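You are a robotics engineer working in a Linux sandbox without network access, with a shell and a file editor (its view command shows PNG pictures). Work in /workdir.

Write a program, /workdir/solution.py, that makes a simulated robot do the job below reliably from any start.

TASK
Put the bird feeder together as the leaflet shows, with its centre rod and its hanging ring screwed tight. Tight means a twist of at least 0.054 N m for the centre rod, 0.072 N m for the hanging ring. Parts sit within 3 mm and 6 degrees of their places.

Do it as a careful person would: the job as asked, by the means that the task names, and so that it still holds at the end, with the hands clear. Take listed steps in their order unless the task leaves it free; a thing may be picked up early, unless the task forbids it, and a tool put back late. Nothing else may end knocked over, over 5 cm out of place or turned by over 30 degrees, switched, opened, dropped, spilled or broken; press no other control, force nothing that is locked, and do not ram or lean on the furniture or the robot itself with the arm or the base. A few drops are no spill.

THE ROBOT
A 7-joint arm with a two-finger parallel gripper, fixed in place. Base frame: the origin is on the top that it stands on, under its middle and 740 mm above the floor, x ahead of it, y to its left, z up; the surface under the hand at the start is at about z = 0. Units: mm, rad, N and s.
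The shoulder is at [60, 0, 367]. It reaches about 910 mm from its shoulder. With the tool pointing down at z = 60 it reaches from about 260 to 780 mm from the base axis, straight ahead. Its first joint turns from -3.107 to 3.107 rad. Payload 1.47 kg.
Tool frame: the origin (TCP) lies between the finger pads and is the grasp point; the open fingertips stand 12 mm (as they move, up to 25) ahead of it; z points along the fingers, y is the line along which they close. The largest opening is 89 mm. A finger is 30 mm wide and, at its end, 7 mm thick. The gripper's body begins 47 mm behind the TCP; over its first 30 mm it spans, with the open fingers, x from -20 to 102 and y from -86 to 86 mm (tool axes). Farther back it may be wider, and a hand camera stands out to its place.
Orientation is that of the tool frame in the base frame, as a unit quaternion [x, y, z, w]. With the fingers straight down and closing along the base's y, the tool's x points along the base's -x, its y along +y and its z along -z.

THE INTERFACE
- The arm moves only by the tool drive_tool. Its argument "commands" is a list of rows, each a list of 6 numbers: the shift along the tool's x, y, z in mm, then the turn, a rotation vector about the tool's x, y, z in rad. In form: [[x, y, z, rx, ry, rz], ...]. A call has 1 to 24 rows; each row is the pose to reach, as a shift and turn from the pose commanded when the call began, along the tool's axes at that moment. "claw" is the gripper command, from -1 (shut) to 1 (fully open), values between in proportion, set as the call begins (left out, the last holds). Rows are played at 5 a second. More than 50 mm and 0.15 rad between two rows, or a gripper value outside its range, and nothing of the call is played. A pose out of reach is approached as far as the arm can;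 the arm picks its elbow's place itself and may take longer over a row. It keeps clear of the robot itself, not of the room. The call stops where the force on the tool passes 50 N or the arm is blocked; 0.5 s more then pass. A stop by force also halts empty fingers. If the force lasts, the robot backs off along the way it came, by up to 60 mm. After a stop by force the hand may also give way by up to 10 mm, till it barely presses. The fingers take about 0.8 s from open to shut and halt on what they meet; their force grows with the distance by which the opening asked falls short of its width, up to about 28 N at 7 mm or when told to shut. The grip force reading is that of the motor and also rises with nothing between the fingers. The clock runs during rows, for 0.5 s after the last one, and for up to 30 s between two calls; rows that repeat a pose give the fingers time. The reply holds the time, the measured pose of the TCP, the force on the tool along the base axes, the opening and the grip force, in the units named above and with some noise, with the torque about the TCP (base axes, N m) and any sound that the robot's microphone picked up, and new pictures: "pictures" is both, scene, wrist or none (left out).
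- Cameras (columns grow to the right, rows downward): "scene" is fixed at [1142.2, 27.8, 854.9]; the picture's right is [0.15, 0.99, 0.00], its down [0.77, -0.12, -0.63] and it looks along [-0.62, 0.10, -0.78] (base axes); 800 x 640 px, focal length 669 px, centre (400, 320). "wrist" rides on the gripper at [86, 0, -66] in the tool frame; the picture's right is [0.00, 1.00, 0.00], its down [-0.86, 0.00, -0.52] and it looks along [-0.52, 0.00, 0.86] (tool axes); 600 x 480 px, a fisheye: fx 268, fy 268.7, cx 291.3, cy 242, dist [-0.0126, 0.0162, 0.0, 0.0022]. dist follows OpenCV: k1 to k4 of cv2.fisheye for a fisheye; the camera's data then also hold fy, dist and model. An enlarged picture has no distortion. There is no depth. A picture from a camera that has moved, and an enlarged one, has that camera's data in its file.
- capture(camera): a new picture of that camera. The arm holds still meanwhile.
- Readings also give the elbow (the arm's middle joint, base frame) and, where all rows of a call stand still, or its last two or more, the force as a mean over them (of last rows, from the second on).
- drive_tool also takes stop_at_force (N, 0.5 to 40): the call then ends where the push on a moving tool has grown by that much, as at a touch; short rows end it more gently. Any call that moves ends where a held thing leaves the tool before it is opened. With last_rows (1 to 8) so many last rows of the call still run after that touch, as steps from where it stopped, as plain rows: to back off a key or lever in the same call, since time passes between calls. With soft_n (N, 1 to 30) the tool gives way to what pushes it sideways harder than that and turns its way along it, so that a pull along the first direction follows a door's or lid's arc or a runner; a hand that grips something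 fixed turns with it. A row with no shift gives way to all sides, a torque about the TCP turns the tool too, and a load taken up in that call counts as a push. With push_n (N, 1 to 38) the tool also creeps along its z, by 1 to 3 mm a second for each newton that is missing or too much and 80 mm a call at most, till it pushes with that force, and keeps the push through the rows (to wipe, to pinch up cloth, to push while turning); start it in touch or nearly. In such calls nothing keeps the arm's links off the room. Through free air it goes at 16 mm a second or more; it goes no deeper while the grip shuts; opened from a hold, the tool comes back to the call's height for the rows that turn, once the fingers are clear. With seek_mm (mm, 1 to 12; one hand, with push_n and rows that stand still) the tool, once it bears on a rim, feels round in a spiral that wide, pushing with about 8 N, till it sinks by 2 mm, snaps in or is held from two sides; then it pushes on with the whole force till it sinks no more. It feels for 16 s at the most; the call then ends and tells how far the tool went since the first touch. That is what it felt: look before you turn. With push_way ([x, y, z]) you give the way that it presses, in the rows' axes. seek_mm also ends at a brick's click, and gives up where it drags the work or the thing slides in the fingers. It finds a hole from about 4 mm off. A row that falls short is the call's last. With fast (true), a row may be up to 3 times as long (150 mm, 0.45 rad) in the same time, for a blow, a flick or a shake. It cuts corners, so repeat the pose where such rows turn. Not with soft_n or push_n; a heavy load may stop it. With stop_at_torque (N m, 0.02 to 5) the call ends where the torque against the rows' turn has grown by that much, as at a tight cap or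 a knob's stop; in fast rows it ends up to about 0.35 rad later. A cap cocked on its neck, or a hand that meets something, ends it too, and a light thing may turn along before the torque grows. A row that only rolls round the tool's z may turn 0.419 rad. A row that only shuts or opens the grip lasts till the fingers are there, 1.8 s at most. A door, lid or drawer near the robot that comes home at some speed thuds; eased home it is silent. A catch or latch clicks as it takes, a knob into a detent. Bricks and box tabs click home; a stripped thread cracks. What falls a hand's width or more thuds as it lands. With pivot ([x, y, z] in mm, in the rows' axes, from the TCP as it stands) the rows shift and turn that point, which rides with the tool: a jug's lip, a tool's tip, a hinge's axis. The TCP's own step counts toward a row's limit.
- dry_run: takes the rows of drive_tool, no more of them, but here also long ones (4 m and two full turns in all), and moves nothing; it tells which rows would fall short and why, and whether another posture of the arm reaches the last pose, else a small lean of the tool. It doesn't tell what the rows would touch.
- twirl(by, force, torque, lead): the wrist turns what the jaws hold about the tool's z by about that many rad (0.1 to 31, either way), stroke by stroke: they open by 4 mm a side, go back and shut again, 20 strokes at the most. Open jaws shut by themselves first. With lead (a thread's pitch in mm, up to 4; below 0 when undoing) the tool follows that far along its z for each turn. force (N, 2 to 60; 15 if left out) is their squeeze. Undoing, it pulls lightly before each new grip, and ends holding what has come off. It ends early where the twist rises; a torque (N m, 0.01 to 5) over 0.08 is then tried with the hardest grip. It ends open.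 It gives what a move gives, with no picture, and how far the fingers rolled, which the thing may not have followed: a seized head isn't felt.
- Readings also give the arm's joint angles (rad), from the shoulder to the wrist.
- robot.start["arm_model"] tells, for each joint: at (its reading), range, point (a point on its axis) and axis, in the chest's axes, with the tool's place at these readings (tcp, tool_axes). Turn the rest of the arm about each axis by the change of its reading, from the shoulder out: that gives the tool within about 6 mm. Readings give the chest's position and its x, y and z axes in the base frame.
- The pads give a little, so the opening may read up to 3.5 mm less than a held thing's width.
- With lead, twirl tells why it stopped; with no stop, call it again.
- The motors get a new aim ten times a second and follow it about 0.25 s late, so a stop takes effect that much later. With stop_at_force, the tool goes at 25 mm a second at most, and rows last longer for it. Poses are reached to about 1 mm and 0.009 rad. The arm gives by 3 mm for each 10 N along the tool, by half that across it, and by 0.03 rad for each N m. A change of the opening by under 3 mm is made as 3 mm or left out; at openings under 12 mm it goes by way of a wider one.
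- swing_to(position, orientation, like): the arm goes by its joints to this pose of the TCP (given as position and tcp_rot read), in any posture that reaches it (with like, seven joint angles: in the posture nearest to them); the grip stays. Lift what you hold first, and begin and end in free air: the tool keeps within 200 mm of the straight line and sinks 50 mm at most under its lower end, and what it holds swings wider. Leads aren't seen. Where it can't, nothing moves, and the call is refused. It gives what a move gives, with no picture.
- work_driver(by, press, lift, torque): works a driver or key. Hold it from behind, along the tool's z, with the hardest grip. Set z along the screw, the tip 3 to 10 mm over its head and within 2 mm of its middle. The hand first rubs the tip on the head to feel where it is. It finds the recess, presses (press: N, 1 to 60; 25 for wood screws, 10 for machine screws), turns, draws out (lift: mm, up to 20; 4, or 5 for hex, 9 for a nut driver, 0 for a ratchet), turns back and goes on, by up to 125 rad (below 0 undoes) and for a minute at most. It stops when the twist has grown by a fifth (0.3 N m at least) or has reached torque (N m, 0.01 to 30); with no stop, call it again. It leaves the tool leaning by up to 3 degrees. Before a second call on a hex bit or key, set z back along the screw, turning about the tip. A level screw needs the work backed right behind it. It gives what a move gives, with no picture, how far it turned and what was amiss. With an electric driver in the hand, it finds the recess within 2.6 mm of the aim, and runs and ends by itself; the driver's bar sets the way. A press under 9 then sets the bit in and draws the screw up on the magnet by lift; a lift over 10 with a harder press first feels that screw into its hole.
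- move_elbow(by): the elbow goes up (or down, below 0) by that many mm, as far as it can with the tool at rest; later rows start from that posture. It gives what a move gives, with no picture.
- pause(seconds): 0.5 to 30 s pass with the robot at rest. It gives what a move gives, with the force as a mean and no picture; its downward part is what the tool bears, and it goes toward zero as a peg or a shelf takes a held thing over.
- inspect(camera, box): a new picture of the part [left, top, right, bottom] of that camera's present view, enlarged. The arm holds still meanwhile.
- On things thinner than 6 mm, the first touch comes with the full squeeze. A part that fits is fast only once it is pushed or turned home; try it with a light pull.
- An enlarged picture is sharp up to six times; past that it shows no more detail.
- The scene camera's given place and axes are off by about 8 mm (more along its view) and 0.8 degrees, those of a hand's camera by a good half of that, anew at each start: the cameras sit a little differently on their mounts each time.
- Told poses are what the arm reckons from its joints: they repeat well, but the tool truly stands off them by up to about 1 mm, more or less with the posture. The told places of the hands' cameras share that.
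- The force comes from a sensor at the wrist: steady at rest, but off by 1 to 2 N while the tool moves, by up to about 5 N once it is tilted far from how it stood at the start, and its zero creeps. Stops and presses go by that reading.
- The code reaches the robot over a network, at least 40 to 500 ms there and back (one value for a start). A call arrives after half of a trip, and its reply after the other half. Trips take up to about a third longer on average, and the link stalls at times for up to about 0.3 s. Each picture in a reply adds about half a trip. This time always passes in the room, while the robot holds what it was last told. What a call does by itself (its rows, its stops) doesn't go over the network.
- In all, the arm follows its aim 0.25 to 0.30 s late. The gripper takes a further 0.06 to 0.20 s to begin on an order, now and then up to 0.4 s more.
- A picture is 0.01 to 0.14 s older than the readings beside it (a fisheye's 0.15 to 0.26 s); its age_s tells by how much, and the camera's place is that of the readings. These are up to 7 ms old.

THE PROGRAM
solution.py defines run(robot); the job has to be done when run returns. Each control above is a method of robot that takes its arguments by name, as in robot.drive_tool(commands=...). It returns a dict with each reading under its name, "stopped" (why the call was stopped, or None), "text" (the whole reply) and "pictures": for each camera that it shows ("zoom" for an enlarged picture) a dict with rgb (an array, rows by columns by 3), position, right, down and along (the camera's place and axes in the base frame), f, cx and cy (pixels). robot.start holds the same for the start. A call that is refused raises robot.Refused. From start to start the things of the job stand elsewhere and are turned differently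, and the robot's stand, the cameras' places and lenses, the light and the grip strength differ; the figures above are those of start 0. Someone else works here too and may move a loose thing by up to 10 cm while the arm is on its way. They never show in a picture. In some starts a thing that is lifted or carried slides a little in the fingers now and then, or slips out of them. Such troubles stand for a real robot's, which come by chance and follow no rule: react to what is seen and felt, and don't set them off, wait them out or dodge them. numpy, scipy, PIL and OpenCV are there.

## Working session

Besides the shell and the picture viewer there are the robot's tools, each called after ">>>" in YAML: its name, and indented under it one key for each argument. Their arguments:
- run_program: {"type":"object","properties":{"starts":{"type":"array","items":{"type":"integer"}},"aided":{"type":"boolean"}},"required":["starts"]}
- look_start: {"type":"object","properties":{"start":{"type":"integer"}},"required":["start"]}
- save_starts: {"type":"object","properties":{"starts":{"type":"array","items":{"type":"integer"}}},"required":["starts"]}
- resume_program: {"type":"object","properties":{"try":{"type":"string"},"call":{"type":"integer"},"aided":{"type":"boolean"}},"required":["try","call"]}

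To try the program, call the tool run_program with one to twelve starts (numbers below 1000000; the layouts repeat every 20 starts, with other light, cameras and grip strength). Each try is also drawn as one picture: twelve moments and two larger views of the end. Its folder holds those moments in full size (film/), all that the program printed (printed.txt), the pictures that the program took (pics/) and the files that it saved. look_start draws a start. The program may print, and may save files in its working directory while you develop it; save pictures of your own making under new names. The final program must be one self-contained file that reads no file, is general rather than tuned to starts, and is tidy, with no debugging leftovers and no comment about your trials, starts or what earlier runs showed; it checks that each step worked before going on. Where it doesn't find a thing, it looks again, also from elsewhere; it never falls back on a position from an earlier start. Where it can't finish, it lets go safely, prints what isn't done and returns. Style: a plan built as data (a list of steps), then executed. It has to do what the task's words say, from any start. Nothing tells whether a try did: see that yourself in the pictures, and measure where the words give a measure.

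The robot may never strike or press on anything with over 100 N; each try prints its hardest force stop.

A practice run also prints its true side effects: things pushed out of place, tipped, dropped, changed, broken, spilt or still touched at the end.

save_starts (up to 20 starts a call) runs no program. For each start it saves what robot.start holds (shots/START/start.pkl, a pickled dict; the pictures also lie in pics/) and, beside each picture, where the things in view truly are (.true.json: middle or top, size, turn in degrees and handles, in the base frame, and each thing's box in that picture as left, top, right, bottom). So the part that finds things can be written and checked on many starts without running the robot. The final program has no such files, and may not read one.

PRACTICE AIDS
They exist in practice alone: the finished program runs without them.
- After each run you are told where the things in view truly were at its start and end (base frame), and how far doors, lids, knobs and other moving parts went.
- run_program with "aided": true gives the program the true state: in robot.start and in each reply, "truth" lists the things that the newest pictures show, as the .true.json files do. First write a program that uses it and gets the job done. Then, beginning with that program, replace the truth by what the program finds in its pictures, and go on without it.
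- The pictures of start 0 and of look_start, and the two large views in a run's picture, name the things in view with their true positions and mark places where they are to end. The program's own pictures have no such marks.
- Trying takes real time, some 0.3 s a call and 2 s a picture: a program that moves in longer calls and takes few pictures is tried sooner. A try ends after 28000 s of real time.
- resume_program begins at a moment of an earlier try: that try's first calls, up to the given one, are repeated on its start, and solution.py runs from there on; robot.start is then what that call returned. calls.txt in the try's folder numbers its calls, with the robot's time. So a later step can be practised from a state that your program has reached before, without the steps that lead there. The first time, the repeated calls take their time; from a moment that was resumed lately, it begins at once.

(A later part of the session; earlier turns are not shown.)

```bash
cd /workdir; for r in 034_start180 034_start193; do echo == $r;  grep -v "above\|loose\|merits" runs/$r/dbg.log | awk '/== roof/{f=1} /== washer/{f=0} f' | grep -v "follow\|side view" | cut -c1-150 | head -24; done; sed -n 466,478p runs/034_start180/calls.log | grep -v inspect | sed 's/q \[.*\] \[/[/' | cut -c1-230
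```

```text
== 034_start180
#457 p113 !! == roof call 457 real 2012
#457 p113 plan washer final grip 1 [ 759.69 -220.72   32.73  -24.46]
#461 p114 confirm washer 0.87 [-0.11  0.25  0.01  0.  ]
#464 p114 gap 27.6 [-0.6 -1.1  0.9]
#470 p117 load 0.28 [-2.82 -4.12 -0.13] [ 18.27 -19.73  52.38] ['0.26/193', '0.32/16']
#471 p117 !! washer: the part slipped out of the fingers
#477 p119 spot washer 0.30 [607.25 -65.31   0.    -5.43   0.  ]
#483 p121 spot washer 0.32 [356.66 119.72  -3.2   -0.38  38.41]
#489 p123 spot washer 0.87 [ 685.25 -196.1     4.     23.66    0.  ]
#489 p123 plan washer final grip 0 [ 685.25 -196.1    31.02  -21.34]
#493 p124 confirm washer 0.97 [-0.14  0.16 -0.08  0.  ]
#496 p124 gap 28.9 [-0.1 -0.5 -0.1]
#502 p127 load 0.93 [-0.83  0.33 -0.05] [-0.12 -0.   -1.17] ['0.93/184', '0.92/51']
#505 p127 lower [ 0.08 -0.13  0.28] [-0.4 -0.5  0.8]
== 034_start193
#476 p120 !! == roof call 476 real 2027
#476 p120 plan washer final grip 4 [ 198.16 -198.07   32.97  -58.38]
#481 p121 confirm washer 0.88 [0.7  2.29 0.05 0.  ]
#484 p121 gap 28.7 [0.1 0.3 0.8]
#485 p121 !! washer: the lift was stopped: stopped in row 5: the held thing left the tool; the commanded pose is now the measured one
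#491 p124 load 0.40 [ 7.71 -3.41  0.37] [-2.57  0.55 -2.49] ['0.43/197', '0.30/47']
#492 p124 !! washer: the part slipped out of the fingers
#498 p126 spot washer 0.26 [504.04 255.26   2.13  10.26  17.35]
#504 p128 spot washer 0.26 [504.04 255.26   2.13  10.26  17.35]
#510 p130 spot washer 0.79 [ 200.07 -197.05    4.     14.95    0.  ]
#510 p130 plan washer final grip 4 [ 200.41 -197.65   32.97  -60.05]
#514 p131 confirm washer 0.88 [1.21 1.33 0.04 0.  ]
#517 p131 gap 28.7 [0.  0.3 1. ]
#524 p134 load 0.95 [-0.68  0.35  0.28] [-0.02  0.01 -0.46] ['0.95/170', '0.95/45']
#527 p134 lower [0.19 0.44 0.99] [0.1 0.1 3.7]
466 swing_to {'position': [508.7465383266949, 43.27812402107691, 223.09346906688126]} 0  -> 1101.6 [508.3, 43.8, 223.2] f [-0.6, -0.3, 0.0] m [0.07, -0.11, -0.02] gap 27.6 [] 2.3s
467 drive_tool {} 1 [0. 0. 0. 0. 0. 0.] -> 1102.7 [508.6, 43.5, 223.2] f [-0.5, -0.3, 0.1] m [0.07, -0.09, -0.02] gap 27.6 ['mean force: [-0.48, -0.33, 0.02]'] 0.9s
471 drive_tool {'claw': -1.0} 2 [0. 0. 0. 0. 0. 0.] -> 1119.7 [508.6, 43.5, 223.1] f [-0.4, -0.3, -0.1] m [0.06, -0.07, -0.01] gap 0.0 ['mean force: [-0.47, -0.33, 0.02]'] 8.4s
472 drive_tool {} 5 [ 55.22 -22.69 -67.66   0.13  -0.01  -0.48] -> 1121.7 [525.2, 82.5, 303.2] f [-0.3, -0.6, 0.1] m [0.09, -0.05, -0.01] gap 0.0 [] 2.3s
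473 drive_tool {'claw': 1.0} 2 [0. 0. 0. 0. 0. 0.] -> 1123.8 [525.3, 82.3, 303.0] f [-0.4, -0.6, 0.2] m [0.09, -0.06, -0.01] gap 88.7 ['mean force: [-0.38, -0.56, 0.14]'] 1.9s
475 swing_to {'position': [534.2140265304236, 5.36213611883835, 302.67054669782584]} 0  -> 1128.2 [534.3, 5.4, 303.0] f [-0.2, -0.4, -0.2] m [0.07, -0.05, 0.01] gap 88.7 [] 3.1s
476 drive_tool {'claw': 1.0} 2 [0. 0. 0. 0. 0. 0.] -> 1129.5 [534.5, 5.3, 303.0] f [-0.4, -0.5, -0.2] m [0.09, -0.09, 0.02] gap 88.7 ['mean force: [-0.34, -0.5, -0.23]'] 1.0s
478 drive_tool {} 2 [-0.26 -0.    0.03 -0.    0.   -0.  ] -> 1138.2 [534.5, 5.3, 303.0] f [-0.3, -0.5, -0.2] m [0.07, -0.06, 0.01] gap 88.7 [] 6.2s
```

```bash
cd /workdir; cat dev/x2.py; for d in runs/027_*; do echo $d; grep "study pane\|!!" $d/dbg.log | awk '!($3=="study" && $6<0.8)' | cut -c1-130 | awk '{k=$3 $4 $5; if (k!=p) print; p=k}' | tail -7; done; sed -n 1,140p src/c_vision.py
```

```text
# sabotage: the first pane is let go beside its holder, so that it topples
_pick = Job.pick
def _sab(self, step):
    _pick(self, step)
    if step.name == "pane 1" and self.arm.held and not _STATE.get('dropped'):
        _STATE['dropped'] = True; arm = self.arm
        side = 1 if int(abs(self.things['base'].pose[0, 3])) % 2 else -1
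        arm.line(shifted(arm.tool, side * 9 * self.things['rack'].pose[:3, 1]), 5)
        place = arm.load.centre; arm.held = None; dbg("SABOTAGE", side)
        arm.fingers(45); arm.line(backed(arm.tool, 60), 8)
        raise Trouble("dropped on purpose", place)
Job.pick = _sab
_reach = Job.reach
def _deep(self, name, grip):
    if kind_of(name) == "pane" and grip.width > 70:
        grip = replace(grip, tool=inv(self.things[name].pose) @ raised(self.things[name].pose @ grip.tool, -1.2))
    _reach(self, name, grip)
Job.reach = _deep
ATTEMPTS = 16
runs/027_start80
#26 p9 !! == survey call 26 real 92
#100 p19 !! == rod 1 call 100 real 400
#125 p25 !! == cone call 125 real 525
#144 p31 !! == post 1 call 144 real 605
#220 p51 !! pane 1: dropped on purpose
#250 p60 !! == pane 1 call 250 real 1066
#250 p60 !! calls 250 pictures 61 real 1066 s cpu 102 s MB 370
runs/027_start83
#125 p25 !! == cone call 125 real 550
#146 p31 !! == post 1 call 146 real 631
#221 p51 !! pane 1: dropped on purpose
#236 p56 study pane 1 0.92 [369.11 426.13   4.81 -45.87  73.11] [341.64 399.49  16.43]
#236 p56 !! pane 1: no grip is in reach
#261 p63 !! == pane 1 call 261 real 1261
#261 p63 !! calls 261 pictures 64 real 1261 s cpu 158 s MB 344
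runs/027_start90
#128 p25 !! == cone call 128 real 573
#147 p31 !! == post 1 call 147 real 650
#223 p51 !! pane 1: dropped on purpose
#238 p56 study pane 1 0.92 [363.91 434.94   4.89 -45.45  73.06] [336.67 408.06  16.55]
#238 p56 !! pane 1: no grip is in reach
#263 p63 !! == pane 1 call 263 real 1242
#263 p63 !! calls 263 pictures 64 real 1242 s cpu 158 s MB 328
runs/027_start93
#26 p9 !! == survey call 26 real 115
#101 p19 !! == rod 1 call 101 real 450
#126 p25 !! == cone call 126 real 595
#145 p31 !! == post 1 call 145 real 678
#217 p51 !! pane 1: dropped on purpose
#282 p70 !! == pane 1 call 282 real 1450
#282 p70 !! calls 282 pictures 71 real 1450 s cpu 181 s MB 365
runs/027_start96
#26 p9 !! == survey call 26 real 157
#71 p13 !! rod 1: the part does not go in
#256 p59 !! calls 256 pictures 60 real 1438 s cpu 293 s MB 360

# ---------------------------------------------------------------- seeing

class View:
    """A picture with the pose of its camera (x right, y down, z ahead).

    tint is the table's colour in it; slack tells by how much its place may be off against the other pictures'.
    """

    def __init__(self, picture, tool=None, mount=None, covers=(), tint=(-0.08, 0.08, 0)):
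        self.rgb, self.tint, self.slack = picture["rgb"], tint, 0.0
        self.focal = np.array([picture["f"], picture.get("fy", picture["f"])])
        self.middle = np.array([picture["cx"], picture["cy"]])
        self.bend = picture.get("dist") if picture.get("model") == "fisheye" else None
        self.size = np.array(self.rgb.shape[1::-1])
        self.tool, self.covers = tool, list(covers)
        self.pose = told_pose(picture) if tool is None else tool @ mount
        self.tones = np.sqrt(self.rgb.astype(np.float32) + 4) * 16
        self.tones *= 170 / np.percentile(self.tones, 75)
        self.cache = {}
        self.open = self.inside(np.dstack(np.meshgrid(*map(np.arange, self.size)))).astype(np.float32)

    @property
    def eye(self):
        return self.pose[:3, 3]

    def pixels(self, local):
        """Picture places of points given in the camera's frame."""
        if self.bend is None:
            flat = local[..., :2] / np.maximum(local[..., 2:], 1e-3)
        else:
            out = norm(local[..., :2], axis=-1, keepdims=True) + 1e-9
            angle = np.arctan2(out, local[..., 2:])
            flat = local[..., :2] / out * angle * np.polyval([*self.bend[::-1], 1], angle ** 2)
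        return self.middle + self.focal * flat

    def project(self, points):
        return self.pixels((points - self.eye) @ self.pose[:3, :3])

    def inside(self, pixels, margin=4):
        within = ((pixels > margin) & (pixels < self.size - 1 - margin)).all(-1)
        if self.bend is not None:
            within &= norm(pixels - self.middle, axis=-1) < 1.07 * self.focal[0] - margin
        return within

    def scale(self, point):
        """Pixels to a millimetre at a point."""
        offset = point - self.eye
        return self.focal[0] / max(norm(offset) if self.bend is not None else offset @ self.pose[:3, 2], 1.0)

    def blurred(self, sigma):
        sigma = round(max(sigma, 0.8), 1)
        if sigma not in self.cache:
            self.cache[sigma] = cv2.GaussianBlur(self.tones, (0, 0), sigma)
        return self.cache[sigma]

    def colours(self):
        """Red and blue against green, and the brightness against the picture's, as logarithms."""
        logs = np.log(cv2.GaussianBlur(self.rgb.astype(np.float32), (0, 0), 1.0) + 6)
        green = logs[..., 1:2]
        return np.concatenate([logs[..., [0, 2]] - green, green - np.percentile(green, 65)], -1)

    def likeness(self, kind):
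        """From 0 to 1, how much each pixel has the colour of a kind of part."""
        if kind not in self.cache:
            middle, spread = COLOURS[kind]
            self.cache[kind] = np.exp(-0.5 * (((self.colours() - self.tint - middle) / spread) ** 2).sum(-1)).astype(np.float32)
        return self.cache[kind]

    def without(self, bodies):
        """A copy in which a search passes over the bodies."""
        view = copy.copy(self)
        view.open = self.open.copy()
        for body in (*self.covers, *bodies):
            for solid in body.shape.solids:
                local = carry(inv(self.pose) @ body.pose, solid.points)
                local = local[local[:, 2] > 0.3 * norm(local, axis=1)]
                if len(local) > 2 and solid.vertices[:, 2].max() > body.shape.floor:
                    hull = cv2.convexHull(self.pixels(local).round().astype(np.int32))
                    cv2.fillConvexPoly(view.open, hull, 0)
                    cv2.polylines(view.open, [hull], True, 0, 2)
        return view

    def sees(self, points, covers=()):
        seen = self.inside(self.project(points))
        for body in (*self.covers, *covers):
            if not body.shape.clear and seen.any():
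                seen[seen] = ~body.hides(points[seen], self.eye)
        return seen


def told_pose(picture):
    u, _, v = np.linalg.svd(np.array([picture["right"], picture["down"], picture["along"]]).T)
    return pose(picture["position"], u @ v)


def sample(image, pixels):
    """The image's values at any array of picture places."""
    flat = np.clip(pixels, -1e4, 1e4).reshape(-1, 2).astype(np.float32)
    grid = np.resize(flat, (len(flat) // 2048 + 1, 2048, 2))
    values = cv2.remap(image, grid, None, cv2.INTER_LINEAR, borderMode=cv2.BORDER_REPLICATE)
    return values.reshape(grid.shape[0] * 2048, -1)[:len(flat)].reshape(*pixels.shape[:-1], -1)


def visible_edges(body, view, covers, spacing=6.0):
    """The body's edge points that the view shows, so many pixels apart or more, with their normals in the picture."""
    eye, step = carry(inv(body.pose), view.eye), max(spacing / view.scale(body.centre), 0.8)
    points, ways = body.shape.outline(eye, step)
    shown = ~body.shape.hides(points, eye)
    points, ways = carry(body.pose, points[shown]), ways[shown] @ body.pose[:3, :3].T
    course = (view.project(points + 0.1 * step * ways) - view.project(points)) / 0.1
    shares = np.minimum(norm(course, axis=1) / spacing, 1) * view.sees(points, covers)
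    kept = np.diff(np.cumsum(shares).round(), prepend=0) > 0
    return points[kept], unit(course[kept])[:, ::-1] * (-1, 1)


@dataclass
class Match:
    """Edge points of a body and where one view shows edges next to them."""
    points: np.ndarray
    normals: np.ndarray
    pixels: np.ndarray
    weights: np.ndarray
    scale: float

    def misses(self, view, points):
        return ((view.project(points) - self.pixels) * self.normals).sum(-1) / self.scale


def match_edges(body, view, covers, window):
    points, normals = visible_edges(body, view, covers)
    scale = view.scale(body.centre)
    if not len(points):
        return Match(points, normals, normals, np.zeros(0), scale)
    pixels, reach = view.project(points), max(window * scale, 1.5)
    steps = np.arange(-reach - 1, reach + 1.01, 0.5)
    across = pixels[:, None] + steps[:, None] * normals[:, None]
    course = (normals[:, ::-1] * (1, -1))[:, None]
    profile = np.mean([sample(view.blurred(0.8), across + k * course) for k in (-2, 0, 2)], 0)
    slope, steps = norm(profile[:, 2:] - profile[:, :-2], axis=2), steps[1:-1]
```

```bash
cd /workdir; sed -n 140,378p src/c_vision.py
```

```text
    slope, steps = norm(profile[:, 2:] - profile[:, :-2], axis=2), steps[1:-1]
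    peaks = (slope[:, 1:-1] >= slope[:, 2:]) & (slope[:, 1:-1] >= slope[:, :-2])
    merit = peaks * np.sqrt(slope[:, 1:-1]) * np.exp(-0.85 * (steps[1:-1] / reach) ** 2)
    best, rows = merit.argmax(1) + 1, np.arange(len(points))
    before, top, after = (slope[rows, best + k] for k in (-1, 0, 1))
    offset = steps[best] + np.clip(0.25 * (before - after) / np.minimum(before - 2 * top + after, -1e-6), -0.3, 0.3)
    weights = np.clip((top - 1.8) / 4, 0, 1) * (merit.max(1) > 0)
    return Match(points, normals, pixels + offset[:, None] * normals, weights, scale)


def edge_hits(body, view, covers, within=0.6):
    """For each visible point of the body's outline, whether the picture has an edge there; and its normal."""
    match = match_edges(body, view, covers, 2 * within + view.slack / 2)
    shifts = view.slack * plane_grid((1, 1), 1 / 3).reshape(-1, 3)[:, :2] if view.slack else np.zeros((1, 2))
    near = abs(match.misses(view, match.points) - shifts @ match.normals.T) < max(within, 0.8 / match.scale)
    return max(np.minimum(2 * match.weights, 1) * near, key=np.sum), match.normals


def borne_out(body, views, covers=(), within=0.6):
    return np.concatenate([edge_hits(body, view, covers, within)[0] for view in views])


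def evidence(body, view, covers):
    """The outline's points that a picture bears out, less the others. Many that run the same way count as a few."""
    hits, normals = edge_hits(body, view, covers)
    return ((2 * hits - 1) * np.minimum(14 / (abs(normals @ normals.T) > 0.97).sum(1), 1)).sum()


def support(body, views, covers=(), within=0.6):
    """The share of the body's visible outline that the pictures bear out."""
    hits = borne_out(body, views, covers, within)
    return hits.sum() / max(len(hits), 25)


def fit_outlines(sightings, placed, size, windows, first=None):
    """Fits some numbers, each expected near 0 with a spread of 1, to edges in pictures.

    sightings holds (shape, view, covers); placed(numbers) gives the pose of each shape.
    first holds the poses at which edges are sought the first time, if other than these.
    """
    change = np.zeros(size)
    for window in windows:
        poses, first = first or placed(change), None
        matches = [match_edges(Body(shape, at), view, covers, window) for (shape, view, covers), at in zip(sightings, poses)]
        points = [carry(inv(at), match.points) for at, match in zip(poses, matches)]
        trust = np.concatenate([match.weights * min(1.0, 40 / (len(match.points) + 1)) for match in matches]) / 0.2 ** 2
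        if len(trust) < 6:
            break

        def misses(numbers):
            return np.concatenate([match.misses(view, carry(at, local)) for match, (_, view, _), at, local
                                   in zip(matches, sightings, placed(numbers), points)])

        for _ in range(4):
            miss = misses(change)
            slopes = np.array([(misses(change + 1e-3 * step) - miss) / 1e-3 for step in np.eye(size)]).T
            weights = trust / (1 + (miss / max(0.35 * window, np.median(abs(miss)))) ** 2)
            change -= np.linalg.solve(slopes.T * weights @ slopes + np.eye(size), slopes.T @ (weights * miss) + change)
    return change


def nudge(numbers, freedom):
    change = numbers * np.array(freedom, float)
    return pose(change[:3], change[3:])


def refine(body, views, freedom, covers=(), axes=None, windows=(1.6, 1.1, 0.8, 0.6)):
    """The body, moved to fit the pictures.

    freedom holds the expected errors in three shifts and three turns along axes;
    these are the base frame's, at the body's middle, if left out.
    """
    axes = pose(body.centre) if axes is None else axes

    def moved(numbers):
        return axes @ nudge(numbers[:6], freedom) @ inv(axes) @ body.pose

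    def placed(numbers):
        at = moved(numbers)
        return [shifted(at, view.slack * view.pose[:3, :2] @ shift) for view, shift in zip(views, numbers[6:].reshape(-1, 2))]

    sightings = [(body.shape, view, covers) for view in views]
    return Body(body.shape, moved(fit_outlines(sightings, placed, 6 + 2 * len(views), windows)))


def best_fit(body, rivals, views, freedom, covers, axes=None, lead=12):
    """The body as fitted where it is, and its support.

    A rival place wins if it fits worse in no view, and better by a margin that grows, up to lead, the less likely it is.
    """
    axes = pose(body.centre) if axes is None else axes
    fits = [refine(start, views, freedom, covers, axes) for start in (body, *rivals)]
    merits = np.array([[evidence(fit, view, covers) for view in views] for fit in fits])
    gains = merits - merits[0]
    changes = [inv(axes) @ fit.pose @ inv(body.pose) @ axes for fit in fits]
    surprises = np.array([norm(np.r_[change[:3, 3], turn_of(change)] / freedom) ** 2 for change in changes])
    margins = gains.sum(1) + 2 * np.minimum(gains, 0).sum(1) - np.clip(1.5 * (surprises - surprises[0]), 4, lead)
    dbg("merits", merits.round(0).tolist(), np.array([norm(fit.vertices - fits[0].vertices, axis=1).max() for fit in fits[1:]]).round(1)) if len(rivals) > 1 and margins.max() > -4 else 0
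    best = fits[margins.argmax() if margins.max() > 0 else 0]
    return best, support(best, views, covers)


def refit(body, views, freedom, covers, reach, swing):
    """Fits a body anew around its place; one that leans a little is also tried upright."""
    upright = [Body(body.shape, level(body.pose, body.pose[2, 3]))] if 0.002 < lean(body.pose) < 0.05 else []
    rivals = [search(start, views, reach, swing, covers, finest=0.7) for start in (body, *upright)]
    return best_fit(body, rivals, views, freedom, covers)


def contrasts(body, views, covers, shifts, step):
    """For each shift of the body and each point of its outline, how strongly the picture changes across it."""
    columns = [np.zeros((len(shifts), 1))]
    for view in views:
        reach = max(0.6 * step * view.scale(body.centre), 1.2)
        points, normals = visible_edges(body, view, covers, max(7.0, 2 * reach))
        if len(points):
            pixels, image = view.project(points + shifts[:, None]), view.blurred(0.45 * reach)
            change = norm(sample(image, pixels + reach * normals) - sample(image, pixels - reach * normals), axis=2)
            columns.append(change / (change + 14) * sample(view.open, pixels)[..., 0])
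    return np.hstack(columns)


def turned(body, pivot, rotation):
    return Body(body.shape, pose(pivot, rotation) @ pose(-pivot) @ body.pose)


def best_of(bodies, views, covers, shifts, step):
    """Of some bodies, each tried at some shifts, the one whose outline shows best."""
    best = -np.inf, None
    for body in bodies:
        merits = (contrasts(body, views, covers, shifts, step) - 0.25).sum(1)
        best = max(best, (merits.max(), Body(body.shape, shifted(body.pose, shifts[merits.argmax()]))), key=score)
    return best[1]


def grid(reach, step):
    count = int(np.ceil(reach / step - 1e-6))
    return np.arange(-count, count + 1) * step


def plane_grid(reach, step):
    x, y = np.meshgrid(grid(reach[0], step), grid(reach[1], step))
    return np.stack([x, y, 0 * x], -1)


def search(body, views, reach, swing=0.0, covers=(), axes=None, finest=1.0):
    """Slides and turns the body in the x-y plane of axes to where its outline shows best."""
    axes = pose(body.centre) if axes is None else axes
    pivot, step = carry(inv(body.pose), axes[:3, 3]), max(finest, reach / 10, body.shape.radius * swing / 24)
    while True:
        turns = [turned(body, carry(body.pose, pivot), angle * axes[:3, 2]) for angle in grid(swing, 1.5 * step / body.shape.radius)]
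        body = best_of(turns, views, covers, plane_grid((reach, reach), step).reshape(-1, 3) @ axes[:3, :3].T, step)
        if step <= finest:
            return body
        reach, swing = 1.5 * step, min(swing, 2 * step / body.shape.radius)
        step = max(finest, step / 2.5)


def at_best_range(body, view, reach):
    """Moves the body toward the camera or away from it, to where its outline has the size that the picture shows."""
    sight = unit(body.centre - view.eye)
    bodies = [Body(body.shape, shifted(body.pose, length * sight)) for length in grid(reach, 1.5)]
    return search(best_of(bodies, [view], (), plane_grid((5, 5), 1.0).reshape(-1, 3), 1.0), [view], 2, 0.03, finest=0.7)


def register(view, body, reach, covers=()):
    """Corrects the pose of a picture that is up to reach off, so that it shows a body where that is."""
    axes, pixel = pose(body.centre, view.pose[:3, :3]), max(1 / view.scale(body.centre), 0.5)
    seen = search(body, [view], reach, reach / 1000, covers, axes, 1.4 * pixel)
    freedom = reach * np.array([1, 1, 1, 0.002, 0.002, 0.002])
    seen = refine(seen, [view], freedom, covers, axes, pixel * np.array([4, 4, 3, 3, 2, 2, 1.5]))
    view.pose = body.pose @ inv(seen.pose) @ view.pose


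def green_spots(view):
    """Where on the table a picture shows the largest green patches."""
    points = plane_grid((700, 900), 6.0) + (400, 0, 14)
    green, pixels = np.clip((view.tint - view.colours())[..., :2].min(-1) / 0.15, 0, 1), view.project(points)
    green = cv2.GaussianBlur(sample(green.astype(np.float32), pixels)[..., 0] * view.inside(pixels), (0, 0), 7.5)
    for _ in range(3):
        spot = points.reshape(-1, 3)[green.argmax()]
        green[norm(points - spot, axis=2) < 130] = 0
        yield spot * (1, 1, 0)


def colouring(body, views, kind, shifts=np.zeros((1, 3))):
    """For each shift of the body, how much its inside has the colour of its kind in every picture."""
    points = carry(body.pose, body.shape.core) + shifts[:, None]
    shares = [sample(view.likeness(kind) * view.open, view.project(points))[..., 0].mean(1) for view in views]
    return np.mean(shares, 0)


def resting(kind, tilt, yaw, place):
    """A loose part tipped about its x axis, with its middle over a place on which it rests."""
    body = Body(SHAPES[kind], spin(yaw) @ pose(rotation=(tilt, 0, 0)))
    body.pose = shifted(body.pose, place - (*body.centre[:2], body.vertices[:, 2].min()))
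    return body


def hunt(kind, views, middle, reach, tilt):
    """The likeliest places of a loose part within reach of a point."""
    shape, step = SHAPES[kind], 4.0
    shifts, finds = plane_grid((reach, reach), step).reshape(-1, 3), []
    period = 2 * np.pi if tilt else 2 * np.pi / len(KINDS[kind].turns)
    for yaw in np.arange(0, period, min(1.6 * step / shape.radius, 0.5)):
        body = resting(kind, tilt, yaw, middle)
        colour = 0.15 + colouring(body, views, kind, shifts)
        near = np.argsort(-colour)[:len(shifts) // (1 if kind in ("pane", "rod") else 12)]
        edges = [contrasts(body, views, (), some, step).mean(1) for some in np.array_split(shifts[near], len(near) // 3000 + 1)]
        scores = colour[near] * np.concatenate(edges) ** 2
        finds += [(scores[k], Body(shape, shifted(body.pose, shifts[near[k]]))) for k in np.argsort(-scores)[:6]]
    chosen = []
    for _, body in sorted(finds, key=score, reverse=True):
        if len(chosen) < 3 and not any(alike(body, other) for other in chosen):
            chosen.append(body)
    return chosen


def alike(a, b):
    return norm(a.centre - b.centre) < 0.5 * a.shape.radius and a.pose[:3, 2] @ b.pose[:3, 2] > 0.7


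def lean_into_place(body, views, covers, reach):
    """Fits a part that may lie in any way: it is turned about one axis after another, and slid all ways each time."""
    for step, swing in ((reach / 4, 0.3), (reach / 7, 0.15), (0.7, 0.06)):
        shifts = np.array(list(itertools.product(grid(4 * step, step), repeat=3)))
        for axis in (UP, *around(UP, 4)[:2] @ turn((0, 0, heading(body.pose))).T):
            turns = [turned(body, body.centre, angle * axis) for angle in grid(swing, 1.3 * step / body.shape.radius)]
            body = best_of(turns, views, covers, shifts[shifts[:, 2] >= min(-2 * step - body.vertices[:, 2].min(), 0)], step)
    return refine(body, views, (1.5, 1.5, 1.5, 0.04, 0.04, 0.04), covers, windows=(1.2, 0.9, 0.7, 0.6))


def by_its_ends(body, views, covers):
    """The body, slid along its length if its ends then show clearly better."""
    def merit(slide):
        return sum(evidence(Body(body.shape, shifted(body.pose, slide * body.lengthwise)), view, covers) for view in views)

    slide = max(grid(20, 1.0), key=lambda slide: merit(slide) - 8 * (slide != 0))
    return Body(body.shape, shifted(body.pose, slide * body.lengthwise))
```

```bash
cd /workdir; ls; wc -l src/*.py; cat build.sh; cat b
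```

```text
b
build.sh
dev
pics
runs
shots
solution.py
src
src_v10
src_v2
src_v3
src_v4
src_v5
src_v6
src_v7
src_v8
src_v9
start0
   304 src/a_geom.py
   337 src/b_shapes.py
   378 src/c_vision.py
   341 src/d_arm.py
   373 src/e_sight.py
   157 src/f_planner.py
   327 src/g_job.py
    15 src/z_run.py
  2232 total
#!/bin/bash
# build.sh            -> final program;  build.sh dev [extra.py] -> with development hooks
cd /workdir
if [ "$1" = dev ]; then cat src/*.py dev/hook.py $2 > solution.py; else cat src/*.py | grep -v '^\s*dbg(' > solution.py; fi
python3 -m py_compile solution.py && wc -l solution.py; rm -rf __pycache__
#!/bin/bash
# ./b LAST [resume state]
cd /workdir; printf 'LAST = "%s"\nRESUME = "%s"\n' "$1" "${2:+/workdir/runs/$2}" > /tmp/cfg.py; ./build.sh dev "dev/x1.py /tmp/cfg.py"
```

```bash
cd /workdir; cat src/e_sight.py
```

```text
# ---------------------------------------------------------------- finding the things

# Where to look first for the things around the feeder base: in its frame, and how far around.
AROUND_BASE = {"rack": ((220, -90, 0), 90), "tray": ((-260, -20, 0), 90), "leaflet": ((0, 200, 0), 130)}

# How far a fit may be expected to shift and turn a thing.
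FLAT = (3, 3, 0.2, 0.001, 0.001, 0.03)
SLIGHT = (1.5, 1.5, 0.5, 0.001, 0.001, 0.012)
SEATED = (0.6, 0.6, 0.6, 0.008, 0.008, 0.015)
IN_PADS = (1.5, 1.5, 0.3, 0.02, 0.02, 0.02)
ON_PADS = (1.5, 1.5, 0.3, 0.002, 0.002, 0.02)

# Shares of a part's outline that the pictures bear out: it is worth a closer look, it counts as seen, a search ends.
LIKELY, SHOWN, SURE = 0.5, 0.6, 0.68

# A search that finds nothing for sure is made anew from other sides, and over another radius.
SEARCHES = (((1.0, -1.0), 180), ((0.3, -1.7), 250), ((1.7, -0.3), 210))


def kind_of(name):
    return name.split()[0]


def recognise(view):
    """The base, the trays and the leaflet where one picture shows them, or None."""
    def shown(body):
        return support(body, [view], within=2)

    bases = [search(Body(SHAPES["base"], pose(spot)), [view], 60, np.pi / 4, finest=2) for spot in green_spots(view)]
    for base in sorted(bases, key=shown, reverse=True):
        guesses = [{name: search(Body(SHAPES[name], base.pose @ spin(side) @ pose(place)), [view], reach, 0.25, finest=3)
                    for name, (place, reach) in AROUND_BASE.items()} for side in QUARTERS]
        found = max(guesses, key=lambda guess: sum(map(shown, guess.values())))
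        dbg("recognise", "%.2f" % shown(base), xyz(base.pose), ["%.2f" % shown(body) for body in found.values()])
        if shown(base) > 0.5 and np.mean([shown(body) for body in found.values()]) > 0.5:
            return dict(found, base=base)
    return None


def guesses(kind, body, views):
    """Poses to try for a part that was seen at one: the same, end for end, at rest close by, and turned."""
    length = body.lengthwise
    yield from (body, turned(body, body.centre, np.pi * unit(np.cross(length, UP))))
    for tilt in KINDS[kind].tilts[::-1]:
        yield from hunt(kind, views, body.centre * (1, 1, 0) + 3 * UP, 40, rad(tilt))[:2]
    for twist in (np.pi * UP, 0.5 * length, -0.5 * length, np.pi * length, 0.2 * UP, -0.2 * UP):
        yield turned(body, body.centre, twist)


class Sight:
    """Looks for the things and keeps their places up to date. feeder names the parts that are in place."""

    def __init__(self, arm, space):
        self.arm, self.space, self.things = arm, space, space.things
        self.feeder, self.mistaken, self.fruitless = ["base"], [], 0

    def viewpoint(self, point, distance, side, pitch, earlier):
        """A free tool pose from which the hand camera faces a point, apart from earlier views."""
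        joints, eye, ahead = self.arm.joints, self.arm.mount[:3, 3], self.arm.mount[:3, 2]
        options = itertools.product(np.arange(-2.0, 2.01, 0.25), (-0.3, 0, 0.25, 0.5, 0.75, 1.0), (1.0, 1.3, 1.7))
        screens = [self.things[name] for name in ("leaflet", "stand")]
        for turned, tilt, scale in sorted(options, key=lambda o: abs(o[0] - side) + 1.5 * abs(o[1] - pitch) + 2 * o[2]):
            axes = pointing_down(joints.bearing(point) + turned, tilt)
            tool = pose(point - axes @ (eye + scale * distance * ahead), axes)
            if any(unit(point - view.eye) @ axes @ ahead > np.cos(0.42) for view in earlier):
                continue
            angles = joints.solve(tool)
            if (angles is not None and joints.strain(angles) < 0.25
                    and not any(body.hides(point[None], carry(tool, eye))[0] for body in screens)
                    and self.space.free(tool, angles, WIDEST, 25)):
                return tool
        raise Trouble("no viewpoint is in reach")

    def views(self, points, distance, margin, sides, pitch, slack=0.0):
        """Pictures of some points from several sides, which agree with each other to about slack."""
        views, middle = [], (points.min(0) + points.max(0)) / 2
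        for side in sides if self.arm.angles[6] * sides[0] < 0 else sides[::-1]:
            self.space.travel(self.viewpoint(middle, distance, side, pitch, views))
            if self.arm.held:
                self.arm.rest()
            else:
                self.arm.fingers(WIDEST)
            views.append(self.arm.look(points, margin))
            views[-1].slack = slack
        return views

    def views_afar(self, points, margin, sides=(1.0, -1.0)):
        """Two pictures of a wide area."""
        return self.views(points, 370, margin, sides, 0.25, slack=0.8)

    def covers(self, *names):
        """All that may hide the named things."""
        return self.space.others(*names) + ([self.arm.load] if self.arm.held else [])

    def shows(self, name, body, views):
        """How well the pictures bear out a part's outline and colour, from 0 to 1."""
        colour = colouring(body, views, kind_of(name))[0]
        return support(body, views, self.covers(name)) * min(0.4 + 2 * colour, 1)

    # The first look round

    def sketch(self):
        """Places the base, the trays and the leaflet roughly. As the room isn't known yet, the hand only rises for this."""
        arm = self.arm
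        for height in (420, 490):
            arm.line(raised(arm.tool, max(height - arm.tool[2, 3], 0)), rest=2)
            scene = View(arm.robot.capture(camera="scene")["pictures"]["scene"], covers=[arm.hand])
            found = recognise(scene) or recognise(arm.view(arm.robot.capture(camera="wrist")["pictures"]["wrist"]))
            if found:
                self.things.update(found, room=Body(SHAPES["room"], found["rack"].pose))
                for kind, holders in HOLDERS.items():
                    for number, holder in enumerate(holders, 1):
                        self.things[f"{kind} {number}"] = Body(SHAPES[kind], found["rack"].pose @ holder)
                return scene
        raise Trouble("the feeder base and the trays were not found")

    def calibrate(self):
        """Finds how the hand camera really sits, from pictures of the base all around.

        The base's x is taken away from the robot, so that the panes that are hardest to reach come first.
        """
        base, mount, views, apparent = self.things["base"], self.arm.mount, [], []
        way = -1 if self.arm.angles[6] > 0 else 1
        for side, pitch, reach in ((1.9, 0, 60), (0.7, 0.5, 20), (-0.5, 0, 20), (-1.9, 0, 20)):
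            views += self.views(base.vertices, 230, reach, [way * side], pitch)
            base = at_best_range(search(base, views[-1:], reach, 0.08), views[-1], 18)
            base = refine(base, views[-1:], (5, 5, 5, 0.01, 0.01, 0.03), windows=(2, 1.5, 1, 1))
            dbg("base view %.2f" % support(base, views[-1:]), xyz(base.pose))
            if support(base, views[-1:]) < 0.5:
                raise Trouble("the feeder base is not where it was seen")
            apparent.append(base.pose)
            base = Body(base.shape, level(base.pose))

        def unpack(numbers):
            return mount @ nudge(numbers[:6], (6,) * 3 + (0.01,) * 3), base.pose @ nudge(numbers[6:], (9, 9, 0.15, 0, 0, 0.03))

        def placed(numbers):
            camera, place = unpack(numbers)
            return [view.pose @ inv(view.tool @ camera) @ place for view in views]

        numbers = fit_outlines([(base.shape, view, ()) for view in views], placed, 12, (1.0, 1.5, 1.0, 1.0, 0.8, 0.8), apparent)
        dbg("calibrated", np.array([support(Body(base.shape, at), [view], within=0.9) for at, view in zip(placed(numbers), views)]), xyz(unpack(numbers)[1]))
        if min(support(Body(base.shape, at), [view], within=0.9) for at, view in zip(placed(numbers), views)) < 0.6:
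            raise Trouble("the pictures of the feeder base do not agree")
        self.arm.mount, place = unpack(numbers)
        table = sample(views[1].colours(), views[1].project(base.centre + 108 * around(UP, 60)))
        self.arm.tint = np.median(table, 0) * (1, 1, 0)
        shift = (place - self.things["base"].pose)[:3, 3] * (1, 1, 0)
        for body in self.space.others("base", *FIXED):
            body.pose = shifted(body.pose, shift)
        outward = self.arm.joints.bearing(place[:3, 3])
        self.things["base"].pose = level(place) @ spin(min(QUARTERS, key=lambda side: abs(wrap(heading(place) + side - outward))))

    def survey(self):
        """Finds the base, the trays, the leaflet and the parts."""
        scene = self.sketch()
        self.calibrate()
        for tray in ("rack", "tray"):
            views = self.relocate(tray, 60)
            names = [step.name for step in PLAN[::-1] if (kind_of(step.name) in HOLDERS) == (tray == "rack")]
            lost = [name for name in names if name not in self.things or self.near(name, self.things[name].pose, views)[0] < SHOWN]
            dbg("survey", tray, xyz(self.things[tray].pose), "lost", lost)
            for name in lost:
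                self.things.pop(name, None)
            for name in lost:
                shown, body = self.spot(name, views, self.things[tray].centre, 230)
                if shown > LIKELY:
                    self.things[name] = body
        measured = [self.things["base"], *self.space.others("base", "leaflet", *FIXED)]
        register(scene, Body(Group(measured), measured[0].pose), 60)
        self.things["leaflet"] = search(self.things["leaflet"], [scene], 35, 0.08, finest=2)
        self.arm.scene = scene

    # The base and the trays

    def members(self, guide):
        return self.feeder if guide == "base" else [guide]

    def whole(self, guide):
        """The feeder as far as it is built, or a tray, as one body."""
        return Body(Group([self.things[name] for name in self.members(guide)]), self.things[guide].pose)

    def follow(self, guide, views):
        """The pose in which the feeder or a tray appears in pictures, or None if it is not about where it was."""
        body, covers = self.whole(guide), self.covers(*self.members(guide))
        if len(borne_out(body, views, covers)) < 30:
            return body.pose
        seen, shown = refit(body, views, SLIGHT, covers, 6, 0.05)
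        dbg("follow", guide, "%.2f" % shown, (xyz(seen.pose) - xyz(body.pose))[:4])
        if shown < 0.42:
            return None
        self.space.move(guide, seen.pose)
        return seen.pose

    def relocate(self, guide, reach=110.0):
        """Looks for the feeder or a tray from two sides, and once more over a wider area if in doubt; returns the pictures."""
        for reach, enough in ((reach, SHOWN), (130, LIKELY)):
            body = self.whole(guide)
            views = self.views_afar(body.vertices, reach)
            fits = [refine(search(body, views, part, part / 300), views, FLAT) for part in (reach / 2, reach)]
            shown, seen = max(((support(fit, views, within=1.2), fit) for fit in fits), key=score)
            dbg("relocate", guide, "%.2f" % shown, xyz(seen.pose), [round(support(fit, views, within=1.2), 2) for fit in fits])
            if shown > enough:
                self.space.move(guide, seen.pose)
                return views
        raise Trouble(f"the {guide} was not found")

    # The parts

    def near(self, name, place, views):
        """How well a part shows very near a pose, upright or leaning in a holder; and the part as it is seen there."""
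        body, covers, wobble = Body(SHAPES[kind_of(name)], place), self.covers(name), KINDS[kind_of(name)].wobble
        fits = []
        for angle in {0, wobble, -wobble}:
            seen = refine(turned(body, carry(place, 9 * UP), angle * place[:3, 0]), views, SEATED, covers)
            fits.append((support(seen, views, covers) - 0.1 * (angle != 0), seen))
        return max(fits, key=score)

    def above(self, name, place, views, reach):
        """The same for a part that may not have sunk all the way down to the pose."""
        lifted = best_of([Body(SHAPES[kind_of(name)], place)], views, self.covers(name), np.outer(np.arange(2, reach), UP), 1.0)
        down, up = (self.near(name, at, views) for at in (place, lifted.pose))
        dbg("above", name, "%.2f" % down[0], (down[1].pose - place)[:3, 3], "%.2f" % up[0], (up[1].pose - place)[2, 3].round(1))
        return up if up[0] > down[0] + 0.12 else down

    def fit_loose(self, name, body, views, reach):
        """How well a loose part shows, and the part: standing on the floor under it, or else leaning."""
        covers, length = self.covers(name), KINDS[kind_of(name)].length
        if length and lean(body.pose) > np.pi / 2:
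            body = Body(body.shape, body.pose @ upended(length))
        leaning = lean_into_place(body, views, covers, reach)
        fits = [(self.shows(name, leaning, views) - 0.08, leaning)] if lean(leaning.pose) > 0.06 else []
        for start in (body, leaning):
            if lean(start.pose) < 0.3:
                standing = Body(body.shape, level(start.pose, self.space.floor_at(start.centre)))
                standing = refine(search(standing, views, reach, 0.25, covers), views, FLAT, covers)
                standing.pose = level(standing.pose, self.space.floor_at(standing.centre))
                fits.append((self.shows(name, standing, views), standing))
        best = max(fits, key=score)[1]
        return self.shows(name, best, views), best

    def doubt(self, shown, body):
        """A sighting counts for less where one like it has proved false."""
        return shown - 0.15 * sum(other.shape is body.shape and alike(body, other) for other in self.mistaken), body

    def spot(self, name, views, middle, reach, best=(0, None)):
        """The best sighting of a part whose place isn't known. The holders come first, and what could not rest so last."""
        kind, bare = kind_of(name), [view.without(self.covers(name)) for view in views]
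        for holder in (self.things["rack"].pose @ holder for holder in HOLDERS.get(kind, ())):
            if self.space.vacant(kind, holder, name):
                shown, body = self.near(name, holder, views)
                best = max(best, self.doubt(shown + 0.12, body), key=score)
        for tilt in KINDS[kind].tilts:
            if best[0] < (0.62 if tilt and kind not in HOLDERS else 0.8):
                for body in hunt(kind, bare, middle * (1, 1, 0) + 3 * UP, reach, rad(tilt)):
                    if best[0] < 0.8:
                        shown, body = self.fit_loose(name, body, bare, 9)
                        dbg("  loose %.2f" % shown, xyz(body.pose), self.space.steady(name, body))
                        best = max(best, self.doubt(shown * (1 if self.space.steady(name, body) else 0.6), body), key=score)
        dbg("spot", name, "%.2f" % best[0], best[1] and xyz(best[1].pose))
        return best

    def find(self, step, place):
        """Looks for a part around a place, then all over the work: in its seat, in a holder or loose."""
        name, best, (sides, radius) = step.name, (0, None), SEARCHES[self.fruitless % len(SEARCHES)]
        middles = sorted((self.things[guide].centre for guide in GUIDES), key=lambda middle: norm(middle - place))
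        for middle in (place, *middles):
            middle = middle * (1, 1, 0) + 20 * UP
            views = self.views_afar(middle + radius * around(UP, 8), 20, sides)
            for guide in GUIDES:
                if norm(self.things[guide].centre - middle) < 220 and self.follow(guide, views) is None:
                    self.relocate(guide)
            seat = self.things["base"].pose @ step.seat
            turns = np.arange(0, np.pi, 0.2) if name == "ring" else [0]
            finds = [self.above(name, seat @ spin(angle), views, step.mouth - seat[2, 3]) for angle in turns]
            best = max([best, *(self.doubt(*find) for find in finds if find[0] > SHOWN)], key=score)
            best = self.spot(name, views, middle, radius + 30, best)
            if best[0] > SURE:
                break
        self.fruitless += best[0] < SURE
        if best[0] < LIKELY:
            self.mistaken.clear()
            raise Trouble("the part was not found")
        self.things[name] = best[1]

    def keep(self, name, shown, body, complaint):
        """Notes a part's place if it shows well enough there, and else forgets it."""
        if shown < SHOWN:
            raise Trouble(complaint, self.forget(name))
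        self.things[name] = body

    def forget(self, name):
        """Gives up a part's place as false; returns where that was."""
        self.mistaken.append(self.things.pop(name))
        return self.mistaken[-1].centre

    def study(self, name):
        """Measures a part that lies or leans, from three sides and close by. A pose in which it could not rest counts less."""
        body, best, covers = self.things[name], (0, None), self.covers(name)
        views = self.views(body.vertices, 220, 25, (1.5, 0.0, -1.5), 0.1, slack=0.6)
        for count, guess in enumerate(guesses(kind_of(name), body, views)):
            seen = by_its_ends(self.fit_loose(name, guess, views, 8)[1], views, covers)
            best = max(best, (support(seen, views, covers) - 0.15 * (not self.space.steady(name, seen)), seen), key=score)
            dbg("study", name, "%.2f" % support(seen, views, covers), xyz(seen.pose), seen.centre, self.space.steady(name, seen))
            if count and best[0] > 0.86:
                break
        self.keep(name, *best, "the part is not where it was seen")

    def confirm(self, name):
        """Measures a part from where the hand hovers over it. A standing pane shows edge on: what bears it tells more."""
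        body, guide = self.things[name], self.space.bearer(self.things[name].centre)
        if guide and body.shape.clear and lean(body.pose) < 0.2:
            return self.check(name, guide, inv(self.things[guide].pose) @ body.pose, 3)
        views = [self.arm.look(body.vertices, 14)]
        seen, shown = refit(body, views, FLAT, self.covers(name), 5, 0.06)
        dbg("confirm", name, "%.2f" % shown, (xyz(seen.pose) - xyz(body.pose))[:4])
        self.keep(name, shown, seen, "the part is not where it was seen")

    def check(self, name, guide, seat, reach):
        """Looks whether a part stands at a pose in the guide's frame, or above it."""
        views = [self.arm.look(self.things[name].vertices, 20), self.arm.look(self.whole(guide).vertices, 10)]
        frame = self.follow(guide, views)
        if frame is None:
            views = self.relocate(guide)
            frame = self.things[guide].pose
        shown, seen = self.above(name, frame @ seat, views, reach)
        seen.pose = self.things[guide].pose @ inv(frame) @ seen.pose
        self.keep(name, shown, seen, "the part does not show in its place")

    def side_view(self, guide, frame):
        """The fixed camera's view of the part in the fingers, set right by the feeder or the tray under it."""
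        points = self.arm.load.vertices
        under = guide and Body(self.whole(guide).shape, frame)
        if under:
            points = np.r_[points, under.vertices[norm((under.vertices - points.mean(0))[:, :2], axis=1) < 110]]
        view = self.arm.watch(points, 15)
        if under:
            register(view, under, 6, self.covers(*self.members(guide)))
            dbg("side view %.2f" % support(under, [view], self.covers(*self.members(guide))), carry(inv(view.pose), under.centre) - carry(inv(self.arm.scene.pose), under.centre), 1000 * turn_of(inv(view.pose) @ self.arm.scene.pose))
        view.slack = 0.7 if under else 2.0
        return view

    def measure_load(self, views, grip, doubted=False):
        """Measures how the part sits in the fingers, where it may have slid or rolled; tells whether it shows there."""
        load, covers = self.arm.load, self.space.others()
        freedom = ON_PADS if load.shape.flat else IN_PADS
        pads = pose(carry(load.pose, grip.point), self.arm.tool[:3, :3] @ turn((np.pi / 2, 0, 0)))
        for reach, swing in ((8, 0.2), (25, 1.2)):
            rivals = [search(load, views, reach, swing, covers, pads, 0.7), load]
            for k, axis in itertools.product((0, 1), np.eye(3)):
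                pivot, axis = carry(rivals[k].pose, grip.point), rivals[k].pose[:3, :3] @ axis
                if abs(axis @ pads[:3, 2]) < 0.3 and not load.shape.flat:
                    rolls = [turned(rivals[k], pivot, angle * axis) for angle in grid(swing, 0.025)]
                    rivals[k] = best_of(rolls, views, covers, np.zeros((1, 3)), 1.0)
            slides = np.r_[np.outer(either(4, 8, 12), UP), np.outer(either(2.5, 5, 8), unit(np.cross(pads[:3, 2], UP)))]
            rivals += [Body(load.shape, shifted(load.pose, slide)) for slide in slides]
            seen, shown = best_fit(load, rivals, views, freedom, covers, pads, 4 if doubted else 12)
            if shown > 0.7:
                break
        dbg("load %.2f" % shown, (inv(pads) @ seen.pose @ inv(load.pose) @ pads)[:3, 3], np.degrees(turn_of(inv(pads) @ seen.pose @ inv(load.pose) @ pads)), ["%.2f/%d" % (support(seen, [view], covers), len(borne_out(seen, [view], covers))) for view in views])
        if shown > 0.5:
            self.arm.hold(load.shape, seen.pose)
        return shown > 0.5

    def review(self):
        """Looks at the finished feeder from three sides; names the parts that do not show in their places."""
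        views = self.views(self.whole("base").vertices, 330, 15, (1.7, 0.0, -1.7), 0.5)
        if self.follow("base", views) is None:
            return list(self.feeder)
        hits = {name: borne_out(self.things[name], views, self.covers(name), 1.5) for name in self.feeder}
        dbg("review", {name: (len(hit), round(hit.mean(), 2) if len(hit) else 0) for name, hit in hits.items()})
        return [name for name, hit in hits.items() if len(hit) > 30 and hit.mean() < 0.3]
```

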